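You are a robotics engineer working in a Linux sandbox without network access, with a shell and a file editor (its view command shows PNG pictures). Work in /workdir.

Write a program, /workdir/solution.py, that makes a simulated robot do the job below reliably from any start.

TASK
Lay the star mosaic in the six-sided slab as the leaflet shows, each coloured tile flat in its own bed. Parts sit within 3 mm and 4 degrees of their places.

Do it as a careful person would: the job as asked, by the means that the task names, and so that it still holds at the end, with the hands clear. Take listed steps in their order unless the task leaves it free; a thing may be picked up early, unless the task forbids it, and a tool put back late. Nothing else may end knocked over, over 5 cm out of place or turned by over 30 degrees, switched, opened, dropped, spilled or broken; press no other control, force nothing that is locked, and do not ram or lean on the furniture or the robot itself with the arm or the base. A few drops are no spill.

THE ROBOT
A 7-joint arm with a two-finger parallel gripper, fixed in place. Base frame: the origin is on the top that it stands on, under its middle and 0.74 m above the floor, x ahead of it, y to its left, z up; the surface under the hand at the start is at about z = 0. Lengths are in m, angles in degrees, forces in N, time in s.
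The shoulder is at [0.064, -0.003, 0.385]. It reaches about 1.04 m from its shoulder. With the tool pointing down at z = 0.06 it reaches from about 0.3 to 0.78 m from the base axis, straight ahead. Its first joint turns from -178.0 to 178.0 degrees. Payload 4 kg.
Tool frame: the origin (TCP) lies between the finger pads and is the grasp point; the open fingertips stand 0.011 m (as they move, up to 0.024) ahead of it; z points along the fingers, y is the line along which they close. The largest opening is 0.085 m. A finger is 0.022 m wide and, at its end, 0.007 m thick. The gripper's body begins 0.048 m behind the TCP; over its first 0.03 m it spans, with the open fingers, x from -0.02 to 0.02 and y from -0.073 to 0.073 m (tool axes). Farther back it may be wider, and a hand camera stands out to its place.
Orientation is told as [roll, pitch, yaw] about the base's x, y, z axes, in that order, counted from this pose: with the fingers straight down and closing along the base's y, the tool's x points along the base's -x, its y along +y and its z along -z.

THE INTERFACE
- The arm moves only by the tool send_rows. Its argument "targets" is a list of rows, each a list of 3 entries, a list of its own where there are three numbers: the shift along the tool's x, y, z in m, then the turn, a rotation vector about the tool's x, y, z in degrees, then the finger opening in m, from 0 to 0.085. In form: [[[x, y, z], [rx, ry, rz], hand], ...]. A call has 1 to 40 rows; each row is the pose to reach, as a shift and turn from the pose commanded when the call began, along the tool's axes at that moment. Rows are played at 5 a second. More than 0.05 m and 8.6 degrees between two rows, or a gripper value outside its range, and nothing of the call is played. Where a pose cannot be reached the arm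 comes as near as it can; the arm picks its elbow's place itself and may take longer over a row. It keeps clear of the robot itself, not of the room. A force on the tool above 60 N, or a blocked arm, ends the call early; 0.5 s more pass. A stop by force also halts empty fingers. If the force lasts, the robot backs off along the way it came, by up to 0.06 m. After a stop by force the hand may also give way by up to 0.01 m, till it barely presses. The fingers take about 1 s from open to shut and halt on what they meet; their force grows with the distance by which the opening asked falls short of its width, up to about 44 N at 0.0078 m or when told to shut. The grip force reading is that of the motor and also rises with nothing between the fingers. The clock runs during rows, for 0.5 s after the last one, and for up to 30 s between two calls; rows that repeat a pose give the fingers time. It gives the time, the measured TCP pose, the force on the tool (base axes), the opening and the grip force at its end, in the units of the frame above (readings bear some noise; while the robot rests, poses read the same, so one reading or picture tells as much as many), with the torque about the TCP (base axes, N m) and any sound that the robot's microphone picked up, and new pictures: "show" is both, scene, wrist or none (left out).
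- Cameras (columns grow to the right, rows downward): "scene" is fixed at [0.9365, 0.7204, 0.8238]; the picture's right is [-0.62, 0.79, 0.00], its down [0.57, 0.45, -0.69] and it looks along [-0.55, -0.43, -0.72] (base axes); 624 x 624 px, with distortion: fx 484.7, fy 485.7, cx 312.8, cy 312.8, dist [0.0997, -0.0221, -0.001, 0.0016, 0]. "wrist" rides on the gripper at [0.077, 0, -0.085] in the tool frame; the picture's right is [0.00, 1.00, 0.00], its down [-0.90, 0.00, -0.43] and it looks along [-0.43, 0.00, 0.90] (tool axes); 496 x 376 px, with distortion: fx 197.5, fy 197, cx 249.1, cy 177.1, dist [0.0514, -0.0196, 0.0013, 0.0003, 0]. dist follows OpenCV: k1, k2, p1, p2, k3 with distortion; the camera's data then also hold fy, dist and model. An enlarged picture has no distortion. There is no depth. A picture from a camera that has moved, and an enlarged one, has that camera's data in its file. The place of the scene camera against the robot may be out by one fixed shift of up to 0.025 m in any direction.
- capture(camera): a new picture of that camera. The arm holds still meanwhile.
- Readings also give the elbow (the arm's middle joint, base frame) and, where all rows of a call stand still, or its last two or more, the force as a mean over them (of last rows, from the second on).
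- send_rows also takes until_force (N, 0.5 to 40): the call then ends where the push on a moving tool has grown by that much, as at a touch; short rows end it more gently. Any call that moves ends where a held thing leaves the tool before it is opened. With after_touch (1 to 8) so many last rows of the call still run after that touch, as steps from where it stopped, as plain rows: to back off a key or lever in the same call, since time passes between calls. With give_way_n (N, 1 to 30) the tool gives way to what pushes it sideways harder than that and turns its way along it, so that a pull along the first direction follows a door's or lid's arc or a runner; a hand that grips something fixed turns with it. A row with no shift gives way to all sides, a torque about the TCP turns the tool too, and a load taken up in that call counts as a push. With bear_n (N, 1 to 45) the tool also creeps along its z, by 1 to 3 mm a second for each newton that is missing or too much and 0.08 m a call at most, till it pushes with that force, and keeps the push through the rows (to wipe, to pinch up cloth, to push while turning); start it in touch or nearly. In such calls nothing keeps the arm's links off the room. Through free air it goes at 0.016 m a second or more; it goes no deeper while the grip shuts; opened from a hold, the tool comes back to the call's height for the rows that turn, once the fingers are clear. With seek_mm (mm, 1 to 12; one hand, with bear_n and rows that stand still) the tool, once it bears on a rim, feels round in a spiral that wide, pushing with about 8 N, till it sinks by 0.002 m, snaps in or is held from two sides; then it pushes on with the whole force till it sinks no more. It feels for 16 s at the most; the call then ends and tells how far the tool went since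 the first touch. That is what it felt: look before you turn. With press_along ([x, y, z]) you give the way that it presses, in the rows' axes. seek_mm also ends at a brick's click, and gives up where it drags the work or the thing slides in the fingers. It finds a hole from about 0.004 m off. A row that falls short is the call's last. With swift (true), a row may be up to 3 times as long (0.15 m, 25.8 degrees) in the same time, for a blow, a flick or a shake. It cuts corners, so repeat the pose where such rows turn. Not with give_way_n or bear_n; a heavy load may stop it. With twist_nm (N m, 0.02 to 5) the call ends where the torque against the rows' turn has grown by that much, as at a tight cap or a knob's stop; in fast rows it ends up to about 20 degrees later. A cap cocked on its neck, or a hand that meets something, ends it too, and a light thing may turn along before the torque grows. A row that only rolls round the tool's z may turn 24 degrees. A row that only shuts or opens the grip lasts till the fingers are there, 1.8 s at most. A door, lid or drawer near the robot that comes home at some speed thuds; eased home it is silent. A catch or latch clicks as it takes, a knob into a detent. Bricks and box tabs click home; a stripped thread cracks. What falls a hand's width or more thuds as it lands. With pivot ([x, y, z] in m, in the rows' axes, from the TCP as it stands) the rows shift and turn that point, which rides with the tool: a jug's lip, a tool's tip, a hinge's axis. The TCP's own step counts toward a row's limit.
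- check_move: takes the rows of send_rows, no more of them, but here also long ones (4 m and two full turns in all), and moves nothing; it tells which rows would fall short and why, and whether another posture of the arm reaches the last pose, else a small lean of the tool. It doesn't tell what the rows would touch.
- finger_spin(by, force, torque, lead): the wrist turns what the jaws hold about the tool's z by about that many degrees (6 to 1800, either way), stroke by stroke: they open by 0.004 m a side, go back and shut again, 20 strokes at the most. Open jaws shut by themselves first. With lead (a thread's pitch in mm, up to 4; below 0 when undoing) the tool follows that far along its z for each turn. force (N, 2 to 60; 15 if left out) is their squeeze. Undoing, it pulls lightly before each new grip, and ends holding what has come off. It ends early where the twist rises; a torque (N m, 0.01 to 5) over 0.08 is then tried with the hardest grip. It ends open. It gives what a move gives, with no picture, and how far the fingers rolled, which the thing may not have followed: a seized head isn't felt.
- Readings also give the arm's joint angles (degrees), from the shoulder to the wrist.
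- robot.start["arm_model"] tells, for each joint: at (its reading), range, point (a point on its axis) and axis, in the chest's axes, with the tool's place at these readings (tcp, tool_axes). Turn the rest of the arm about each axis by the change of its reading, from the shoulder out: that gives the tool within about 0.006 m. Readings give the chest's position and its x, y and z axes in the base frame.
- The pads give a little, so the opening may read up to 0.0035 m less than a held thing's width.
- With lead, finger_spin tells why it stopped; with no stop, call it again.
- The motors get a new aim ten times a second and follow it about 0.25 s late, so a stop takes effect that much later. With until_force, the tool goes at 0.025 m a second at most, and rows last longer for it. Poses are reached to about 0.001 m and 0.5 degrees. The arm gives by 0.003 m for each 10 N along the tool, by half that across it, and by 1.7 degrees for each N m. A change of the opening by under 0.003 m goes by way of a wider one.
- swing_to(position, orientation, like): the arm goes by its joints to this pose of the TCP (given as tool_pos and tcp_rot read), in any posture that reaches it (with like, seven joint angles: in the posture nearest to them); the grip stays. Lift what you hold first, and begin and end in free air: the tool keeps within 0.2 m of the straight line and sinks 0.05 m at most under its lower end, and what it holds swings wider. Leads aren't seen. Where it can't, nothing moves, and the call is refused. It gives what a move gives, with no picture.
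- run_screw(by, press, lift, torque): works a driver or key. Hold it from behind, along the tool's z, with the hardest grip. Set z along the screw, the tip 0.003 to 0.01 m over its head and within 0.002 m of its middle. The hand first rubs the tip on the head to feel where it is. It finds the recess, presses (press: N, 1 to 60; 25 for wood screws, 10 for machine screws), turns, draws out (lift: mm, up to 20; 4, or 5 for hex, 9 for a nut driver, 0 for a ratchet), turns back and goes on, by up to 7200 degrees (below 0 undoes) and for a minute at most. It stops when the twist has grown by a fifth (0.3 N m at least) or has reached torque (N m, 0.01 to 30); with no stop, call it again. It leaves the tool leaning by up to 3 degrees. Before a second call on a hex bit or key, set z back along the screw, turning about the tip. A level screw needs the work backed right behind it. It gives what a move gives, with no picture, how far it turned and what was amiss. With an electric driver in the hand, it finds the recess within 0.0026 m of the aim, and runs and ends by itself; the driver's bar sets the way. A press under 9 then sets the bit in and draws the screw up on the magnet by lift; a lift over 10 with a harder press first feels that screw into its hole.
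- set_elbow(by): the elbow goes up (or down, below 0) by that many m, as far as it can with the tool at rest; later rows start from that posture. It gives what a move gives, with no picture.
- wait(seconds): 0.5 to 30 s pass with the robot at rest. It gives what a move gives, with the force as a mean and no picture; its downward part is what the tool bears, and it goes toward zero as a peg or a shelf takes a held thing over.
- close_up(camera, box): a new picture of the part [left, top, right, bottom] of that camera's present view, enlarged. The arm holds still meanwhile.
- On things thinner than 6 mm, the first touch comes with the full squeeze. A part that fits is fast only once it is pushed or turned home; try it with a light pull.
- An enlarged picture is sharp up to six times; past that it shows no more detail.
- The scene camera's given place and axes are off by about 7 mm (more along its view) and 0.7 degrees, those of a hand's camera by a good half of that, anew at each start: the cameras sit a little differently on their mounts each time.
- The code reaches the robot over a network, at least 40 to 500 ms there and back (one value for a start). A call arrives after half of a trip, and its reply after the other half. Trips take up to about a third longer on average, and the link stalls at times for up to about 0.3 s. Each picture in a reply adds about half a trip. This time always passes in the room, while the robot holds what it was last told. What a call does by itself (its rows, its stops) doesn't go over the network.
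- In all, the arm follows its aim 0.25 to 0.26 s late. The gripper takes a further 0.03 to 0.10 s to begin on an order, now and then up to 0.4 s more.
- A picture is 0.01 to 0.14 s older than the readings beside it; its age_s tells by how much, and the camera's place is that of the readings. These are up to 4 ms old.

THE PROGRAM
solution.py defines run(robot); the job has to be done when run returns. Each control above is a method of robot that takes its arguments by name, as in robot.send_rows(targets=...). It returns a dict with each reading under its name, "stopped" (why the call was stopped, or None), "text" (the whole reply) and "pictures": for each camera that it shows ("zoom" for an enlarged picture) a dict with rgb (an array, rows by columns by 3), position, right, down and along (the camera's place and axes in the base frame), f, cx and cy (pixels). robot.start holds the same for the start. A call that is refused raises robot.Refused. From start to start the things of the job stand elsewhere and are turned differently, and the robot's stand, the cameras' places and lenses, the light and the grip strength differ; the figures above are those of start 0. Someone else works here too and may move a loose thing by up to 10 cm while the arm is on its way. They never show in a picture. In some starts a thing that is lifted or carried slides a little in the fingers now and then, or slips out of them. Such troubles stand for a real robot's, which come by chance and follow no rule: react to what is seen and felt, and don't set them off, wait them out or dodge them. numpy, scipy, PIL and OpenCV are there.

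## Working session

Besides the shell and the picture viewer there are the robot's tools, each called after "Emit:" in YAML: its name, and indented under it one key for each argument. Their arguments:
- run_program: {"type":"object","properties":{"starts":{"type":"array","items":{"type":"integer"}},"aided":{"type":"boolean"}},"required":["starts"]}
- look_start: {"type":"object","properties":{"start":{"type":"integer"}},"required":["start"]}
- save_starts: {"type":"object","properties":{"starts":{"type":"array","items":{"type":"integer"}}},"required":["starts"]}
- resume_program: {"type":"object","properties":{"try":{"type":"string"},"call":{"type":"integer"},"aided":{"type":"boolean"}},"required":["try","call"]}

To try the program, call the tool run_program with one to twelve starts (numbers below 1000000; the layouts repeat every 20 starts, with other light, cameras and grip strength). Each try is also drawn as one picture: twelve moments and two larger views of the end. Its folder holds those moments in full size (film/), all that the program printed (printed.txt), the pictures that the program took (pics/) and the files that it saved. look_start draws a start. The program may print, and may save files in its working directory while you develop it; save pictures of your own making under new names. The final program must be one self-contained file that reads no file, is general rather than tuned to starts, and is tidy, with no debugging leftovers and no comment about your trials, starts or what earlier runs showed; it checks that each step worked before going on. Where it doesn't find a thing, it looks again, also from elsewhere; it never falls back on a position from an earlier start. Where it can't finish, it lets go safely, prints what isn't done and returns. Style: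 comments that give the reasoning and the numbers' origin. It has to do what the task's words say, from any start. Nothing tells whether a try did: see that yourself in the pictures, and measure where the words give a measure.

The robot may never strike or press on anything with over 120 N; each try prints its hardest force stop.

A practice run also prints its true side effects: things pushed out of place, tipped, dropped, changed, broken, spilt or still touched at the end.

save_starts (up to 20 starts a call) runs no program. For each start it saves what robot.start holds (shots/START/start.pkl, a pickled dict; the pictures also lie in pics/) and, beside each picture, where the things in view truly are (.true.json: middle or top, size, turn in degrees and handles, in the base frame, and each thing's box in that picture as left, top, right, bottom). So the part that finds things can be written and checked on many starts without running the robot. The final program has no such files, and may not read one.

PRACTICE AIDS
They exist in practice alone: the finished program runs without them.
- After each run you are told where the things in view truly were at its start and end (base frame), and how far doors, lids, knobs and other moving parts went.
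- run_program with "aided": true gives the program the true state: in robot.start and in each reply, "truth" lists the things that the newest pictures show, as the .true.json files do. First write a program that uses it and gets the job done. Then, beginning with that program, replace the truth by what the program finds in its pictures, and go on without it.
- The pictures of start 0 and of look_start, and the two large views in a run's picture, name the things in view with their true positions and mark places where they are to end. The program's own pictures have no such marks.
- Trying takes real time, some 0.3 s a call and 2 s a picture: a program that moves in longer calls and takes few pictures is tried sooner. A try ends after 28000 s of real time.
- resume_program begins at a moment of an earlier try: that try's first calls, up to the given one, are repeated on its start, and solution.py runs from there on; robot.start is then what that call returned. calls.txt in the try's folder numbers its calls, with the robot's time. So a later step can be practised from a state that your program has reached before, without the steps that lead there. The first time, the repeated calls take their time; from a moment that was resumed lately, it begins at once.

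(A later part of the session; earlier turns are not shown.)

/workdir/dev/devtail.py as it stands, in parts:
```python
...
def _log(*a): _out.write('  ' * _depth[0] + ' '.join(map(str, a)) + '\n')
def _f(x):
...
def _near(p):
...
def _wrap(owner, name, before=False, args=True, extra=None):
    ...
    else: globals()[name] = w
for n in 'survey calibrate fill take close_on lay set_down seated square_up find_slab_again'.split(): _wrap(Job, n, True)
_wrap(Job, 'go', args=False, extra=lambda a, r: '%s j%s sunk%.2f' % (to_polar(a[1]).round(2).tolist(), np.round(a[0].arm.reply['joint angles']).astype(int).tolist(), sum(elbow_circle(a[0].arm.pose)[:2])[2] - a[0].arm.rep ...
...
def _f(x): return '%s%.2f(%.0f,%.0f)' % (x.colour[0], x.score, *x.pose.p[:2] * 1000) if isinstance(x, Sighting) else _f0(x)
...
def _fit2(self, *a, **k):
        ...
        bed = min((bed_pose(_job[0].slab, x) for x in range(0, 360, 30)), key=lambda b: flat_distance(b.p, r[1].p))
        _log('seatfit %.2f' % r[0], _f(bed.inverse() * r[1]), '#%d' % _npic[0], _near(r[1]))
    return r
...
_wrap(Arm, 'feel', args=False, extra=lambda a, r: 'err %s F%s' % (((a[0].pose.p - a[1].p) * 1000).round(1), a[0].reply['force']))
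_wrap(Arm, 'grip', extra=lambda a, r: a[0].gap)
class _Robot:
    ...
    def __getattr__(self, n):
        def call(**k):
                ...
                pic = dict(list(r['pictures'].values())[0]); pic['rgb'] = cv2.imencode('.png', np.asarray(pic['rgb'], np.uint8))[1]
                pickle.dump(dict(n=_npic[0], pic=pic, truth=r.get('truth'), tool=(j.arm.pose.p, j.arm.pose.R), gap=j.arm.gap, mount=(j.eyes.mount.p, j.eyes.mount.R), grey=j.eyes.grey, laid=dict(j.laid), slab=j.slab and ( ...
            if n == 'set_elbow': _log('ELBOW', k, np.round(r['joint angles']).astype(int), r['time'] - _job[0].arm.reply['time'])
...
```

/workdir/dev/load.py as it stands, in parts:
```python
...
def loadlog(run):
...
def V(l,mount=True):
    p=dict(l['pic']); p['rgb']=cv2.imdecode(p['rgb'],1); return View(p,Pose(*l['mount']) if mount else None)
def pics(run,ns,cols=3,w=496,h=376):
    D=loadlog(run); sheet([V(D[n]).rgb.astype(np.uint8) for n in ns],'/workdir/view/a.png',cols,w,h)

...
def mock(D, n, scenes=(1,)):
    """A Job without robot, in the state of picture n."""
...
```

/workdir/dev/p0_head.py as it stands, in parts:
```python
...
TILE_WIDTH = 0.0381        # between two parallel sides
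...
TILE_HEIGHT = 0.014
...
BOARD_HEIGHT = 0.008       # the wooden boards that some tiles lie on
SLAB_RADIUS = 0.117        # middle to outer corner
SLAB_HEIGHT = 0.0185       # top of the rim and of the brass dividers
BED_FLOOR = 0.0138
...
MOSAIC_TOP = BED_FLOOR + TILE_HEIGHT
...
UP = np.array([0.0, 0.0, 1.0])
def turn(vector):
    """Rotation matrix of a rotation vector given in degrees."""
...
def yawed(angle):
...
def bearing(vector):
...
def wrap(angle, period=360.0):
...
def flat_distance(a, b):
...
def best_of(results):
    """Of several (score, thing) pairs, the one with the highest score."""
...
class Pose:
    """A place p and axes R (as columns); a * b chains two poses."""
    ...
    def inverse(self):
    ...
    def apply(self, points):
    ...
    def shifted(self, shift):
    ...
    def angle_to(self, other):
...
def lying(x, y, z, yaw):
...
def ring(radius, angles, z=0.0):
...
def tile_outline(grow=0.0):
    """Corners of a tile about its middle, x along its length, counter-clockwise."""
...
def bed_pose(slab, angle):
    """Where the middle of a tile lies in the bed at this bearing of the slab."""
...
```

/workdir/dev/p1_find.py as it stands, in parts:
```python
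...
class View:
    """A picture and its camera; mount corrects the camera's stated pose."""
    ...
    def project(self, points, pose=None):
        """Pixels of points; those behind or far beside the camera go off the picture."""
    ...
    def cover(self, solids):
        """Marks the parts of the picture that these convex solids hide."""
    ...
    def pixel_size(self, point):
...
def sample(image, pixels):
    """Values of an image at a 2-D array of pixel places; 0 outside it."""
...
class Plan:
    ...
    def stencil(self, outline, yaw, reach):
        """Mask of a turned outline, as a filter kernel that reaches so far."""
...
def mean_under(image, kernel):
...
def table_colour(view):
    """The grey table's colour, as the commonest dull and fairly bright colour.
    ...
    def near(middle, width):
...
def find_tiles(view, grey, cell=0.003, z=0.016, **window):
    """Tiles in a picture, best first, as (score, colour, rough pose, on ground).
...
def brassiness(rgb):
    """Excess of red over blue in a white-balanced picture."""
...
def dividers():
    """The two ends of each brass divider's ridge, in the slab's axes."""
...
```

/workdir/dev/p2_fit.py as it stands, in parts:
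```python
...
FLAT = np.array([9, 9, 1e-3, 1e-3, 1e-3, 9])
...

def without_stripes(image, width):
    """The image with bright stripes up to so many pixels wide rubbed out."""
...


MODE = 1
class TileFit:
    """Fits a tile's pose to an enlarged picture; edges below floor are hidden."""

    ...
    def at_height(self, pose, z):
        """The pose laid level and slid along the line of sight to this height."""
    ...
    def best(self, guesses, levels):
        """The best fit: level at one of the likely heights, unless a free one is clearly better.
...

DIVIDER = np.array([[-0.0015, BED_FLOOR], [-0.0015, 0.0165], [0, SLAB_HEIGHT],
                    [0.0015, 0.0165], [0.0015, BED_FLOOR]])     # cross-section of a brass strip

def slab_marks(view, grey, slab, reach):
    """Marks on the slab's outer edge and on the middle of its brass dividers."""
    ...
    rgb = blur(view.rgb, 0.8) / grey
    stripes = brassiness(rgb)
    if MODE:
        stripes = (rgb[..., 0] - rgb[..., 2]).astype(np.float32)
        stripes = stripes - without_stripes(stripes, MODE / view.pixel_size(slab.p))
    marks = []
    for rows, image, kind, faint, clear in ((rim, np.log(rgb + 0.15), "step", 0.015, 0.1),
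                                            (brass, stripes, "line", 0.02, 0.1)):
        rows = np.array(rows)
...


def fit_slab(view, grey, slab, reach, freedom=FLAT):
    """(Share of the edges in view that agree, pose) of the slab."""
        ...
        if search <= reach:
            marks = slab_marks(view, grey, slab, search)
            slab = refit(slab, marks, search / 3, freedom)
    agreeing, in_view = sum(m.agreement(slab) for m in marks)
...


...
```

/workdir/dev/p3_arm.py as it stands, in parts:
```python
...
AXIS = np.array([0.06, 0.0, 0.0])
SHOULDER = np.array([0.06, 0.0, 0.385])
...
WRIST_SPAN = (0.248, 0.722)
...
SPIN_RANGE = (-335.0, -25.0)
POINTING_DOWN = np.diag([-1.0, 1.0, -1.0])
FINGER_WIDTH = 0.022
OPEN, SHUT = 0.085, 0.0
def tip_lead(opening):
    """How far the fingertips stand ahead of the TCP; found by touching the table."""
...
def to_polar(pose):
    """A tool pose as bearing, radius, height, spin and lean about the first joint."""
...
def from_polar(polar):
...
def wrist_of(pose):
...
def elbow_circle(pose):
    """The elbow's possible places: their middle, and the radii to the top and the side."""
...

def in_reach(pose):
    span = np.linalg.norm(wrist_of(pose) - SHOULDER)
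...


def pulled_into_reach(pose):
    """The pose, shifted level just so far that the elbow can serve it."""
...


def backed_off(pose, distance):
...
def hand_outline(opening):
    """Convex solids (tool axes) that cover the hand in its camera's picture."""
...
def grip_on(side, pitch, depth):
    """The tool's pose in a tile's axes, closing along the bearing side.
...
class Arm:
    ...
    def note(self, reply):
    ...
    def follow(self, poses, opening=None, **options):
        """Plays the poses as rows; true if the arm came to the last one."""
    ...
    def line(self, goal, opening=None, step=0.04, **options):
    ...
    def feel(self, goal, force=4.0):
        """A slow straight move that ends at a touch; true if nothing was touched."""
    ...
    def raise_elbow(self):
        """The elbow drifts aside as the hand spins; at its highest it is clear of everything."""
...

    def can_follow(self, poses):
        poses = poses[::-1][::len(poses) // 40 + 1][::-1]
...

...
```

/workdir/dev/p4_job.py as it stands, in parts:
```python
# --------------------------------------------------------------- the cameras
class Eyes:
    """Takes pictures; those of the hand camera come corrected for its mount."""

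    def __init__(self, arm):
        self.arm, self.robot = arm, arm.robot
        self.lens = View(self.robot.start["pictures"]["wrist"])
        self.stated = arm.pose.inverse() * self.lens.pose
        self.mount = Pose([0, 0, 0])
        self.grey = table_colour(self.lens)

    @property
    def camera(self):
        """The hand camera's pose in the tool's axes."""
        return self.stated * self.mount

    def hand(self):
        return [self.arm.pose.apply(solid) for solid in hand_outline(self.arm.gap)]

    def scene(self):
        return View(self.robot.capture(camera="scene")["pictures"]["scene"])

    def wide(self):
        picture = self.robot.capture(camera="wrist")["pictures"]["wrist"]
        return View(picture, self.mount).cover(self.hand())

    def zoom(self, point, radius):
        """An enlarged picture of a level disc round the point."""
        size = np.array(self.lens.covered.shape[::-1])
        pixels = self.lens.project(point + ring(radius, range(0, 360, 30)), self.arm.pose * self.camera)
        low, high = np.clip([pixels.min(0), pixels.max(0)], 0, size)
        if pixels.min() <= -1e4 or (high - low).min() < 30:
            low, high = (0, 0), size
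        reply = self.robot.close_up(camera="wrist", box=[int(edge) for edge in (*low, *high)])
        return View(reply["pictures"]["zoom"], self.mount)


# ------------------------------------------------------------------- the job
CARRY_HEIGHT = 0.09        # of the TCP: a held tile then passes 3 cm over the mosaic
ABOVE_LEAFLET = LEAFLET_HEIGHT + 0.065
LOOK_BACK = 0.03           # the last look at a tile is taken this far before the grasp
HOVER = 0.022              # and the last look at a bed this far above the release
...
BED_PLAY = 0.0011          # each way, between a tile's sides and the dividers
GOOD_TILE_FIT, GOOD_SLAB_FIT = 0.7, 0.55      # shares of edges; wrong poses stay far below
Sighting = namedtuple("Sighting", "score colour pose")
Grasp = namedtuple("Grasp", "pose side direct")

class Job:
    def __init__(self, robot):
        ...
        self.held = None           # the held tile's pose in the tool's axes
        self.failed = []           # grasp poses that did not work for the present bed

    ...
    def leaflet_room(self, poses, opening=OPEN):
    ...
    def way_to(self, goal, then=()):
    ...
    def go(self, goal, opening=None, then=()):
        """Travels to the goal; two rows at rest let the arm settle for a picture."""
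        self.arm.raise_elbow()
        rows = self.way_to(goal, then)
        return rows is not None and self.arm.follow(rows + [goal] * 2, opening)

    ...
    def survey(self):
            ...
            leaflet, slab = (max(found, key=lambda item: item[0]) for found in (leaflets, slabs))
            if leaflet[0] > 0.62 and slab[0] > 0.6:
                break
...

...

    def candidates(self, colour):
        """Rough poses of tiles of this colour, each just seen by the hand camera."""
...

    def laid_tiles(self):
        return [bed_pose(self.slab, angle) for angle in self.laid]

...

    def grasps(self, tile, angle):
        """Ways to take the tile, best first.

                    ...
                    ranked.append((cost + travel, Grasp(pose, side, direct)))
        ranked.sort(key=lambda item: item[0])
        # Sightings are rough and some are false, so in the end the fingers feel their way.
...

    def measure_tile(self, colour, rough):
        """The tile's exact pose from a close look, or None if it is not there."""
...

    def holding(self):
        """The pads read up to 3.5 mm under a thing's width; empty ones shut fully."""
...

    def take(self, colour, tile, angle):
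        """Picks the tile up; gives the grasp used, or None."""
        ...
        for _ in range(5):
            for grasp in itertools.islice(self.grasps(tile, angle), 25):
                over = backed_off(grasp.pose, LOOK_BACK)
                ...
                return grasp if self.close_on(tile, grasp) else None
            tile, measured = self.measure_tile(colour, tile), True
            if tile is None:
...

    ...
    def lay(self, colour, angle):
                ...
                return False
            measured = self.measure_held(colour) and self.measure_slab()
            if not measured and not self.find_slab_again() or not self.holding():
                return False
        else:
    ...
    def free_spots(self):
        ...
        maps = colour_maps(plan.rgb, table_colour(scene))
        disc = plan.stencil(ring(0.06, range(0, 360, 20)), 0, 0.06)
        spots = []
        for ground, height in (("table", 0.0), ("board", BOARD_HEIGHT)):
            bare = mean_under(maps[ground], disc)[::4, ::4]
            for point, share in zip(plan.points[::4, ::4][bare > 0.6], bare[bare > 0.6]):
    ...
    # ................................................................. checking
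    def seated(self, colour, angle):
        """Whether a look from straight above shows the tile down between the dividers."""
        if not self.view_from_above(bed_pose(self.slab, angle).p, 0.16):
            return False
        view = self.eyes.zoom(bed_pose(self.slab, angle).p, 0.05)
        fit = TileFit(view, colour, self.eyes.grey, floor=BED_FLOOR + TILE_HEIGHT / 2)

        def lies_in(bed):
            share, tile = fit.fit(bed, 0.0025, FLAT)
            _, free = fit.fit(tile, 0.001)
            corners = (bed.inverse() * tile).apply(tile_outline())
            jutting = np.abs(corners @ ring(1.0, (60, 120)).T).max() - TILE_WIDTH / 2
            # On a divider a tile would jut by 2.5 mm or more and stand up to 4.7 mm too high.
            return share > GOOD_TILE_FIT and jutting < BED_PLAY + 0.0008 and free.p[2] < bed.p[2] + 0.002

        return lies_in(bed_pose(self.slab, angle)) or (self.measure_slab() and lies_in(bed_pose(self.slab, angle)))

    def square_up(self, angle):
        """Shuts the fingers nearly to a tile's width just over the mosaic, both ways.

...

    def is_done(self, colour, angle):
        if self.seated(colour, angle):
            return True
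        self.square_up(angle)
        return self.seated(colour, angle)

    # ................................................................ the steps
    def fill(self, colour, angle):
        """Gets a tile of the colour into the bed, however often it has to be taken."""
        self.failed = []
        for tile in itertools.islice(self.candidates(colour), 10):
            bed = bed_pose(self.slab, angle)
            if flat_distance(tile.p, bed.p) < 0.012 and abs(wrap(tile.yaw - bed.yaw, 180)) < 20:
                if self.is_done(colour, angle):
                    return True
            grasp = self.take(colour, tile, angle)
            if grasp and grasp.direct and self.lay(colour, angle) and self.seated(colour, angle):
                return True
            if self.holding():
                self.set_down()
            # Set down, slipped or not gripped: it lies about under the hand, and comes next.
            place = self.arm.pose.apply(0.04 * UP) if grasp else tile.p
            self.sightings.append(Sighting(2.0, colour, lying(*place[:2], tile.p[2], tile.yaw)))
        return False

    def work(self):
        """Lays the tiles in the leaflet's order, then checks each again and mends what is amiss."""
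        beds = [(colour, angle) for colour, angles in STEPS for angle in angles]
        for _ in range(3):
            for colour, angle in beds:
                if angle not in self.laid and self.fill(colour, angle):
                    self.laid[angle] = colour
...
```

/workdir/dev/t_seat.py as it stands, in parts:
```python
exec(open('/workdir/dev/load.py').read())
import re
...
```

```bash
cd /workdir && python - <<'E'
def edit(p,*pairs):
    s=open(p).read()
    for a,b in pairs:
        assert s.count(a)==1,(p,a,s.count(a)); s=s.replace(a,b)
    open(p,'w').write(s)
def between(p,a,b,new):
    s=open(p).read(); i=s.index(a); j=s.index(b,i); open(p,'w').write(s[:i]+new+s[j:])
open('/tmp/ed.py','w').write('''
def edit(p,*pairs):
    s=open(p).read()
    for a,b in pairs:
        assert s.count(a)==1,(p,a,s.count(a)); s=s.replace(a,b)
    open(p,'w').write(s)
def between(p,a,b,new):
    s=open(p).read(); i=s.index(a); j=s.index(b,i); open(p,'w').write(s[:i]+new+s[j:])
''')
P1,P2,P3,P4=('dev/p1_find.py','dev/p2_fit.py','dev/p3_arm.py','dev/p4_job.py')
# ---- p2
between(P2,'def without_stripes','class TileFit:','')
between(P2,'    stripes = brassiness(rgb)\n    if MODE','    marks = []\n    for rows, image','''    stripes = brassiness(rgb)
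    if among_tiles:
        # Red and yellow tiles are as warm as brass; the gleam on a ridge is what is also narrow.
        width = 2 * round(0.002 / view.pixel_size(slab.p)) + 1
        stripes = cv2.morphologyEx((rgb[..., 0] - rgb[..., 2]).astype(np.float32), cv2.MORPH_TOPHAT,
                                   np.ones((width, width), np.uint8))
''')
edit(P2,('def slab_marks(view, grey, slab, reach):','def slab_marks(view, grey, slab, reach, among_tiles=False):'),
 ('def fit_slab(view, grey, slab, reach, freedom=FLAT):','def fit_slab(view, grey, slab, reach, freedom=FLAT, among_tiles=False):'),
 ('slab_marks(view, grey, slab, search)\n            slab = refit','slab_marks(view, grey, slab, search, among_tiles)\n            slab = refit'),
 ('DIVIDER = np.array(','''def shows_its_back(view, tile):
    """Whether a view from above shows the wide chamfer's inner edge round most of the tile.

    The change of shade 2.2 mm inside the outline is set against that further in.
    It is under 0.007 on a face, and from 0.03 (white) upward on a back.
    """
    outline, logs, excess = tile_outline(), np.log(view.rgb + 25), []
    for k in (1, 2, 4, 5):
        a, b = outline[k], outline[(k + 1) % 6]
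        inward = np.outer(np.arange(0.0014, 0.0046, 0.0001), np.cross(UP, b - a) / np.linalg.norm(b - a))
        grid = np.linspace(a, b, 80)[10:-10, None] + inward + UP * TILE_HEIGHT / 2
        profiles = sample(logs, view.project(tile.apply(grid))).reshape(4, 15, -1, 3).mean(1)
        change = np.linalg.norm(profiles[:, 6:] - profiles[:, :-6], axis=2)
        excess += list(change[:, :11].max(1) - change[:, -11:].max(1))
    return np.percentile(excess, 25) > 0.018


DIVIDER = np.array('''))
# ---- p3
between(P3,'def in_reach(pose):','def pulled_into_reach','''def wrist_bend(pose):
    """How far the hand points inward of the forearm's line, with the elbow at the top."""
    middle, top, side = elbow_circle(pose)
    forearm, hand = wrist_of(pose) - middle - top, pose.R[:, 2]
    return np.degrees(np.arctan2(np.cross(hand, forearm) @ side / np.linalg.norm(side), hand @ forearm))


def in_reach(pose):
    span = np.linalg.norm(wrist_of(pose) - SHOULDER)
    return (WRIST_SPAN[0] <= span <= WRIST_SPAN[1] and SPIN_RANGE[0] <= to_polar(pose)[3] <= SPIN_RANGE[1]
            and BEND_RANGE[0] <= wrist_bend(pose) <= BEND_RANGE[1])


''')
edit(P3,('POINTING_DOWN = ','''# Joint 6 ends at 117; bent the other way, past straight, the wrist may come back upside down.
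BEND_RANGE = (-12.0, 112.0)
POINTING_DOWN = '''),
('    def can_follow(self','''    @property
    def wrist_inverted(self):
        joints = self.reply["joint angles"]
        return abs(joints[4]) > 90 and joints[5] < 0

    def right_wrist(self):
        """Swings into the twin posture, with joints 5 and 7 half a turn on and joint 6 mirrored."""
        like = np.array(self.reply["joint angles"], float)
        like[[4, 6]] = wrap(like[[4, 6]] + 180)
        like[5] *= -1
        try:
            self.note(self.robot.swing_to(position=self.reply["tool_pos"], orientation=self.reply["tcp_rot"],
                                          like=like.tolist()))
        except self.robot.Refused:
            pass               # the arm works on as it is, within narrower limits

    def can_follow(self'''))
# ---- p4
between(P4,'class Eyes:','# ------------------------------------------------------------------- the job','''class Eyes:
    """Takes pictures; those of the hand camera come corrected for its mount."""

    def __init__(self, arm):
        self.arm, self.robot = arm, arm.robot
        self.lens = View(self.robot.start["pictures"]["wrist"])
        self.stated = arm.pose.inverse() * self.lens.pose
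        self.mount = Pose([0, 0, 0])
        self.grey = table_colour(self.lens)

    @property
    def camera(self):
        """The hand camera's pose in the tool's axes."""
        return self.stated * self.mount

    def hand(self):
        return [self.arm.pose.apply(solid) for solid in hand_outline(self.arm.gap)]

    def hand_view(self, picture):
        """The camera's place is taken from the tool's: the picture's own is off by a
        millimetre that does not turn with the hand, so no mount would account for it."""
        return View(dict(picture, position=self.arm.pose.apply(self.stated.p)), self.mount)

    def scene(self):
        return View(self.robot.capture(camera="scene")["pictures"]["scene"])

    def wide(self):
        return self.hand_view(self.robot.capture(camera="wrist")["pictures"]["wrist"]).cover(self.hand())

    def zoom(self, point, radius):
        """An enlarged picture of a level disc, two tiles thick, round the point."""
        size = np.array(self.lens.covered.shape[::-1])
        disc = np.concatenate([ring(radius, range(0, 360, 30), z) for z in (-TILE_HEIGHT, TILE_HEIGHT)])
        pixels = self.lens.project(point + disc, self.arm.pose * self.camera)
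        low, high = np.clip([pixels.min(0), pixels.max(0)], 0, size)
        if pixels.min() <= -1e4 or (high - low).min() < 30:
            low, high = (0, 0), size
        reply = self.robot.close_up(camera="wrist", box=[int(edge) for edge in (*low, *high)])
        return self.hand_view(reply["pictures"]["zoom"])


''')
edit(P4,('CARRY_HEIGHT = 0.09        # of the TCP: a held tile then passes 3 cm over the mosaic','CARRY_HEIGHT = 0.08        # of the TCP: a held tile passes 2 cm over the mosaic and cannot fall far'),
('Grasp = namedtuple("Grasp", "pose side direct")','''# A grasp serves to lay a tile in its bed, to move it to a better spot, or to turn it over.
Grasp = namedtuple("Grasp", "pose side use")
LAY, MOVE, TURN = "lay", "move", "turn"'''),
("        self.failed = [] ","        self.tumbled = set()       # colours of which a tile may have landed any way up\n        self.failed = [] "),
('''        self.arm.raise_elbow()
        rows = self.way_to(goal, then)''','''        if self.arm.wrist_inverted and self.held is None:
            # The swing is small where the wrist is nearly straight, and safe away from the leaflet.
            away = np.clip(bearing(self.leaflet.p - AXIS) - 100, -80, 0)
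            rows = self.way_to(from_polar([away, 0.33, 0.16, to_polar(self.arm.pose)[3], 0, 0]))
            if rows and self.arm.follow(rows):
                self.arm.right_wrist()
        self.arm.raise_elbow()
        rows = self.way_to(goal, then)'''),
("if leaflet[0] > 0.62 and slab[0] > 0.6:","if leaflet[0] > 0.66 and slab[0] > 0.6:"),
)
between(P4,'    def candidates(self, colour):','    def laid_tiles','''    def look_for(self, colour, place, distance, spin_change=0):
        """The rough pose of the tile of this colour that is nearest to the place, if any is near."""
        if not self.view_from_above(place, distance, spin_change):
            return None
        found = self.note_tiles(self.eyes.wide(), self.eyes.grey, cell=0.002, low=place - 0.2, high=place + 0.2)
        found = [s for s in found if s.colour == colour and s.score > 0.6]
        nearest = min(found, key=lambda s: flat_distance(s.pose.p, place), default=None)
        self.sightings = [s for s in self.sightings if s is not nearest]
        return nearest and nearest.pose

    def candidates(self, colour):
        """Rough poses of tiles of this colour, each just seen by the hand camera."""
        for _ in self.searches():
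            while any(sighting.colour == colour for sighting in self.sightings):
                guess = max((s for s in self.sightings if s.colour == colour), key=lambda s: s.score)
                self.sightings = [s for s in self.sightings if s is not guess]
                place = guess.pose.p
                # A tile may have been moved by 10 cm, perhaps to where the fingers hide it.
                tile = (self.look_for(colour, place, 0.22)
                        or self.look_for(colour, place, 0.32, 180 if self.arm.spin < -180 else -180))
                if tile and flat_distance(tile.p, place) > 0.05:
                    # Only from straight above does its unknown height not falsify its place.
                    tile = self.look_for(colour, tile.p, 0.22) or tile
                if tile:
                    yield tile

''')
between(P4,'    def grasps(self, tile, angle):','        ranked.sort(','''    def grasps(self, tile, angle, uses):
        """Ways to take the tile for one of these uses, best first.

        To be laid it is held just as the bed allows. A tile at the edge of reach
        is gripped any way that works, set down nearer and taken again.
        """
        depth = 0.005 if self.finger_floor(angle) > MOSAIC_TOP else 0.008
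        options = [(abs(pitch), side, pitch, depth + abs(pitch) * 1e-4, LAY)
                   for side in (60, 120) for pitch in range(-20, 21, 5)]
        options += [(0, side, -45, 0.011, TURN) for side in (60, 120)]
        options += [(40 + abs(pitch) / 2 + 25 * (side == 0) + 2000 * (0.01 - deep), side, pitch, deep, MOVE)
                    for side in (60, 120, 0) for pitch in range(-60, 61, 10) for deep in (0.01, 0.006, 0.003)]
        ranked = []
        for cost, side, pitch, deep, use in options:
            grip = grip_on(side, pitch, deep)
            if use not in uses or use == LAY and not self.release_poses(angle, grip.inverse()):
                continue
            for flip in (0, 180):
                pose = tile * lying(0, 0, 0, flip) * grip
                if in_reach(pose) and in_reach(backed_off(pose, LOOK_BACK)) and not any(
                        flat_distance(pose.p, old.p) < 0.015 and pose.angle_to(old) < 8 for old in self.failed):
                    travel = abs(to_polar(pose)[3] - self.arm.spin) / 40
                    ranked.append((cost + travel, Grasp(pose, side, use)))
''')
between(P4,'    def measure_tile(self','    def holding(self','''    def fit_lying(self, fit, rough):
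        """(Share of edges that agree, pose) of a tile that lies on whatever is at this place."""
        on_slab = flat_distance(rough.p, self.slab.p) < SLAB_RADIUS + 0.02
        supports = (BED_FLOOR, SLAB_HEIGHT, MOSAIC_TOP) if on_slab else (0.0, BOARD_HEIGHT)
        levels = [support + TILE_HEIGHT / 2 for support in supports]
        # A tile that rests on the edge of a board leans by 7 to 20 degrees.
        middle = fit.at_height(rough, np.mean(levels)).p
        guesses = [rough] + [Pose(middle, turn(ring(13, hinge)) @ yawed(rough.yaw)) for hinge in range(0, 360, 60)]
        share, tile = fit.best(guesses, levels)
        return share, tile.shifted(max(TILE_HEIGHT / 2 - tile.p[2], 0) * UP)

    def measure_tile(self, colour, rough, face_up):
        """The tile's exact pose from a close look, or None if it is not there."""
        fit = TileFit(self.eyes.zoom(rough.p, 0.05), colour, self.eyes.grey, face_up=face_up)
        share, tile = self.fit_lying(fit, rough)
        return tile if share > GOOD_TILE_FIT else None

    def inspect(self, colour, rough):
        """Sees from above which way up a tile is; gives its pose and what may be done with it."""
        if not self.view_from_above(rough.p, 0.16):
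            return rough, (MOVE,)
        fit = TileFit(self.eyes.zoom(rough.p, 0.055), colour, self.eyes.grey)
        share, tile = self.fit_lying(fit, rough)
        if share < 0.85:
            # On its side a tile shows its top wall, 11 mm to one side of its middle.
            on_edge = [lying(*rough.p[:2], TILE_WIDTH / 2, rough.yaw + yaw)
                       * Pose([shift * np.sign(slope), 0, 0], turn([90, 0, 0]) @ yawed(slope))
                       for yaw in (0, -15, 15) for slope in (-30, 30) for shift in (0, -0.008)]
            share, tile = best_of([(share, tile)] + [fit.fit(guess) for guess in on_edge])
        if share < GOOD_TILE_FIT:
            return rough, (MOVE,)
        if tile.tilt > 60:
            self.topple(tile)
            return tile, ()
        sight = tile.inverse().apply(fit.view.pose.p)
        if np.hypot(*sight[:2]) > 0.4 * sight[2]:
            return tile, (MOVE,)       # seen aslant, the two chamfers cannot be told apart
        return tile, (TURN if shows_its_back(fit.view, tile) else LAY, MOVE)

    def topple(self, tile):
        """Tips over a tile that stands on its side, with a light push of the shut fingers."""
        normal = bearing(tile.R[:, 2])
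        # It is to fall towards the middle of the table, yet not on the slab.
        pushes = sorted(ring(1.0, [normal, normal + 180]),
                        key=lambda push: abs(flat_distance(tile.p + 0.05 * push, self.slab.p) - 0.22))
        for push, lean, flip in itertools.product(pushes, (0, 20, -20, 40, -40), (0, 180)):
            axes = turn(lean * push) @ yawed(bearing(push) + flip) @ POINTING_DOWN
            end = backed_off(Pose(tile.p + 0.008 * UP, axes), tip_lead(SHUT))
            start = end.shifted(-0.03 * push)
            if (in_reach(start) and in_reach(end) and self.leaflet_room([start, end]) > 0.02
                    and self.go(start.shifted(0.03 * UP), SHUT)):
                if self.arm.feel(start):
                    self.arm.feel(end)
                self.arm.line(self.arm.pose.shifted(0.03 * UP))
                return

''')
edit(P4,("    def take(self, colour, tile, angle):","    def take(self, colour, tile, angle, uses):"),
("self.grasps(tile, angle), 25)","self.grasps(tile, angle, uses), 25)"),
("self.measure_tile(colour, tile), True","self.measure_tile(colour, tile, TURN not in uses), True"),
('''            measured = self.measure_held(colour) and self.measure_slab()
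            if not measured and not self.find_slab_again() or not self.holding():
                return False''','''            if not self.measure_held(colour):
                return False
            measured = self.measure_slab()
            if not (measured or self.find_slab_again()) or not self.holding():
                return False'''),
('''        disc = plan.stencil(ring(0.06, range(0, 360, 20)), 0, 0.06)
        spots = []''','''        disc, surround = (plan.stencil(ring(radius, range(0, 360, 20)), 0, radius) for radius in (0.06, 0.12))
        inland = mean_under(maps["table"] + maps["board"], surround)       # low near the table's edge
        spots = []'''),
('bare = mean_under(maps[ground], disc)[::4, ::4]','bare = (0.6 * mean_under(maps[ground], disc) + 0.4 * inland)[::4, ::4]'),
)
between(P4,'    def seated(self','    def square_up','''    def seated(self, colour, angle):
        """Whether a look from straight above shows the tile down between the dividers.

        Tile and dividers are measured in the same picture, which cancels the arm's errors.
        """
        bed = bed_pose(self.slab, angle)
        if not self.view_from_above(bed.p, 0.16):
            return False
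        view = self.eyes.zoom(bed.p, 0.05)
        _, slab = fit_slab(view, self.eyes.grey, self.slab, 0.003, [3, 3, 1e-3, 1e-3, 1e-3, 0.3], among_tiles=True)
        bed = bed_pose(slab, angle)
        fit = TileFit(view, colour, self.eyes.grey, floor=bed.p[2])
        share, tile = fit.fit(bed, 0.0015, [9, 9, 1, 1e-3, 1e-3, 9])
        corners = (bed.inverse() * tile).apply(tile_outline())
        jutting = np.abs(corners @ ring(1.0, (60, 120)).T).max() - TILE_WIDTH / 2
        # To ride on a divider with its chamfer, a tile must jut by 3 mm or more.
        return share > GOOD_TILE_FIT and jutting < BED_PLAY + 0.001

''')
between(P4,'    def is_done(self','    def work(self','''    def is_done(self, colour, angle):
        """Checks a bed. If its tile is not seen in place, the slab may have shifted; else it is squared up."""
        if self.seated(colour, angle):
            return True
        if (self.measure_slab() or self.find_slab_again()) and self.seated(colour, angle):
            return True
        self.square_up(angle)
        return self.seated(colour, angle)

    # ................................................................ the steps
    def fill(self, colour, angle):
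        """Gets a tile of the colour into the bed, however often it has to be taken."""
        self.failed = []
        for tile in itertools.islice(self.candidates(colour), 14):
            tile, uses = self.inspect(colour, tile) if colour in self.tumbled else (tile, (LAY, MOVE))
            bed = bed_pose(self.slab, angle)
            in_bed = flat_distance(tile.p, bed.p) < 0.012 and abs(wrap(tile.yaw - bed.yaw, 180)) < 20
            if in_bed and LAY in uses and self.is_done(colour, angle):
                return True
            grasp = self.take(colour, tile, angle, uses)
            if grasp and grasp.use == LAY and self.lay(colour, angle) and self.is_done(colour, angle):
                return True
            if self.holding():
                self.set_down(grasp.use == TURN)
            # Set down, slipped or not gripped: it lies about under the hand, and comes next.
            place = self.arm.pose.apply(0.04 * UP) if grasp else tile.p
            self.sightings.append(Sighting(2.0, colour, lying(*place[:2], TILE_HEIGHT / 2, 0)))
            self.tumbled.add(colour)
        return False

''')
edit('dev/devtail.py',("'survey calibrate fill take close_on lay set_down seated square_up find_slab_again'","'survey calibrate fill take close_on lay set_down seated square_up find_slab_again inspect topple'"),
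("_wrap(Arm, 'grip',","_wrap(Arm, 'right_wrist', extra=lambda a, r: np.round(a[0].reply['joint angles']))\n_wrap(None, 'shows_its_back', args=False, extra=lambda a, r: _near(a[1]))\n_wrap(Arm, 'grip',"),
("mount=(j.eyes.mount.p, j.eyes.mount.R),","mount=(j.eyes.mount.p, j.eyes.mount.R), campos=j.arm.pose.apply(j.eyes.stated.p),"),
("_log('seatfit %.2f' % r[0], _f(bed.inverse() * r[1]),","_log('seatfit %.2f' % r[0], _f(a[0].inverse() * r[1]),"))
edit('dev/load.py',("p['rgb']=cv2.imdecode(p['rgb'],1); return","p['rgb']=cv2.imdecode(p['rgb'],1)\n    if mount and 'campos' in l: p['position']=l['campos']\n    return"))
E
cat > /tmp/a.py <<'E'
exec(open('/workdir/dev/load.py').read())
for pol,j in (([44,0.5,0.343,-224,0,0],71),([-9.83,0.3,0.06,-80,0,0],0),([49.3,0.72,0.06,-69,0,0],76),([9.11,0.58,0.06,-129.11,50.44,-41.0],-18),([-11.08,0.33,0.06,-192.9,8.93,38.99],76),([0,0.25,0.05,-180,0,0],0),([-9.74,0.31,0.07,-80.26,68.99,11.84],64)):
    print(j,round(wrist_bend(from_polar(pol))))
# inspect offline
for run,n,col in (('010_start102',35,'yellow'),('010_start104',30,'red'),('010_start113',17,'white'),('010_start104',42,'teal'),('010_start104',17,'white'),('010_start100',21,'blue'),('010_start104',25,'red'),('010_start114',10,'white')):
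    D=loadlog(run); j=mock(D,n); j.view_from_above=lambda *a:True; j.eyes.zoom=lambda *a:V(D[n]); j.topple=lambda t:print('topple')
    v=V(D[n-1]); t=min([t for t in D[n]['truth'] if t['name']==col+' tile'],key=lambda t:flat_distance(t['centre'],D[n]['pic']['position'])); c=np.array(t['centre'])
    F=[f for f in find_tiles(v,D[n]['grey'],cell=0.002,low=c-0.1,high=c+0.1) if f[1]==col]
    t0=time.time(); tile,uses=j.inspect(col,F[0][2]); print(run,n,t['tilt'],uses,((tile.p-c)*1000).round(1),round(tile.tilt),round(time.time()-t0,1))
E
python /tmp/a.py
```

```text
71 71
0 1
76 75
-18 -12
76 68
0 -11
64 73
topple
010_start102 35 90 () [-0.1  1.3 -0.7] 90 0.8
topple
010_start104 30 90 () [-1.1 -0.3  0.4] 90 0.6
topple
010_start113 17 90 () [-0.8 -0.4  0.5] 90 1.4
010_start104 42 180 ('turn', 'move') [-0.6  0.2 -8. ] 0 0.5
010_start104 17 180 ('turn', 'move') [-0.8 -0.5  0. ] 0 0.1
010_start100 21 180 ('turn', 'move') [-1.3  0.8  0. ] 1 0.1
010_start104 25 7 ('lay', 'move') [-0.9 -0.5  0.2] 9 0.1
010_start114 10 0 ('lay', 'move') [ 1.1 -1.  -0. ] 0 0.2
```

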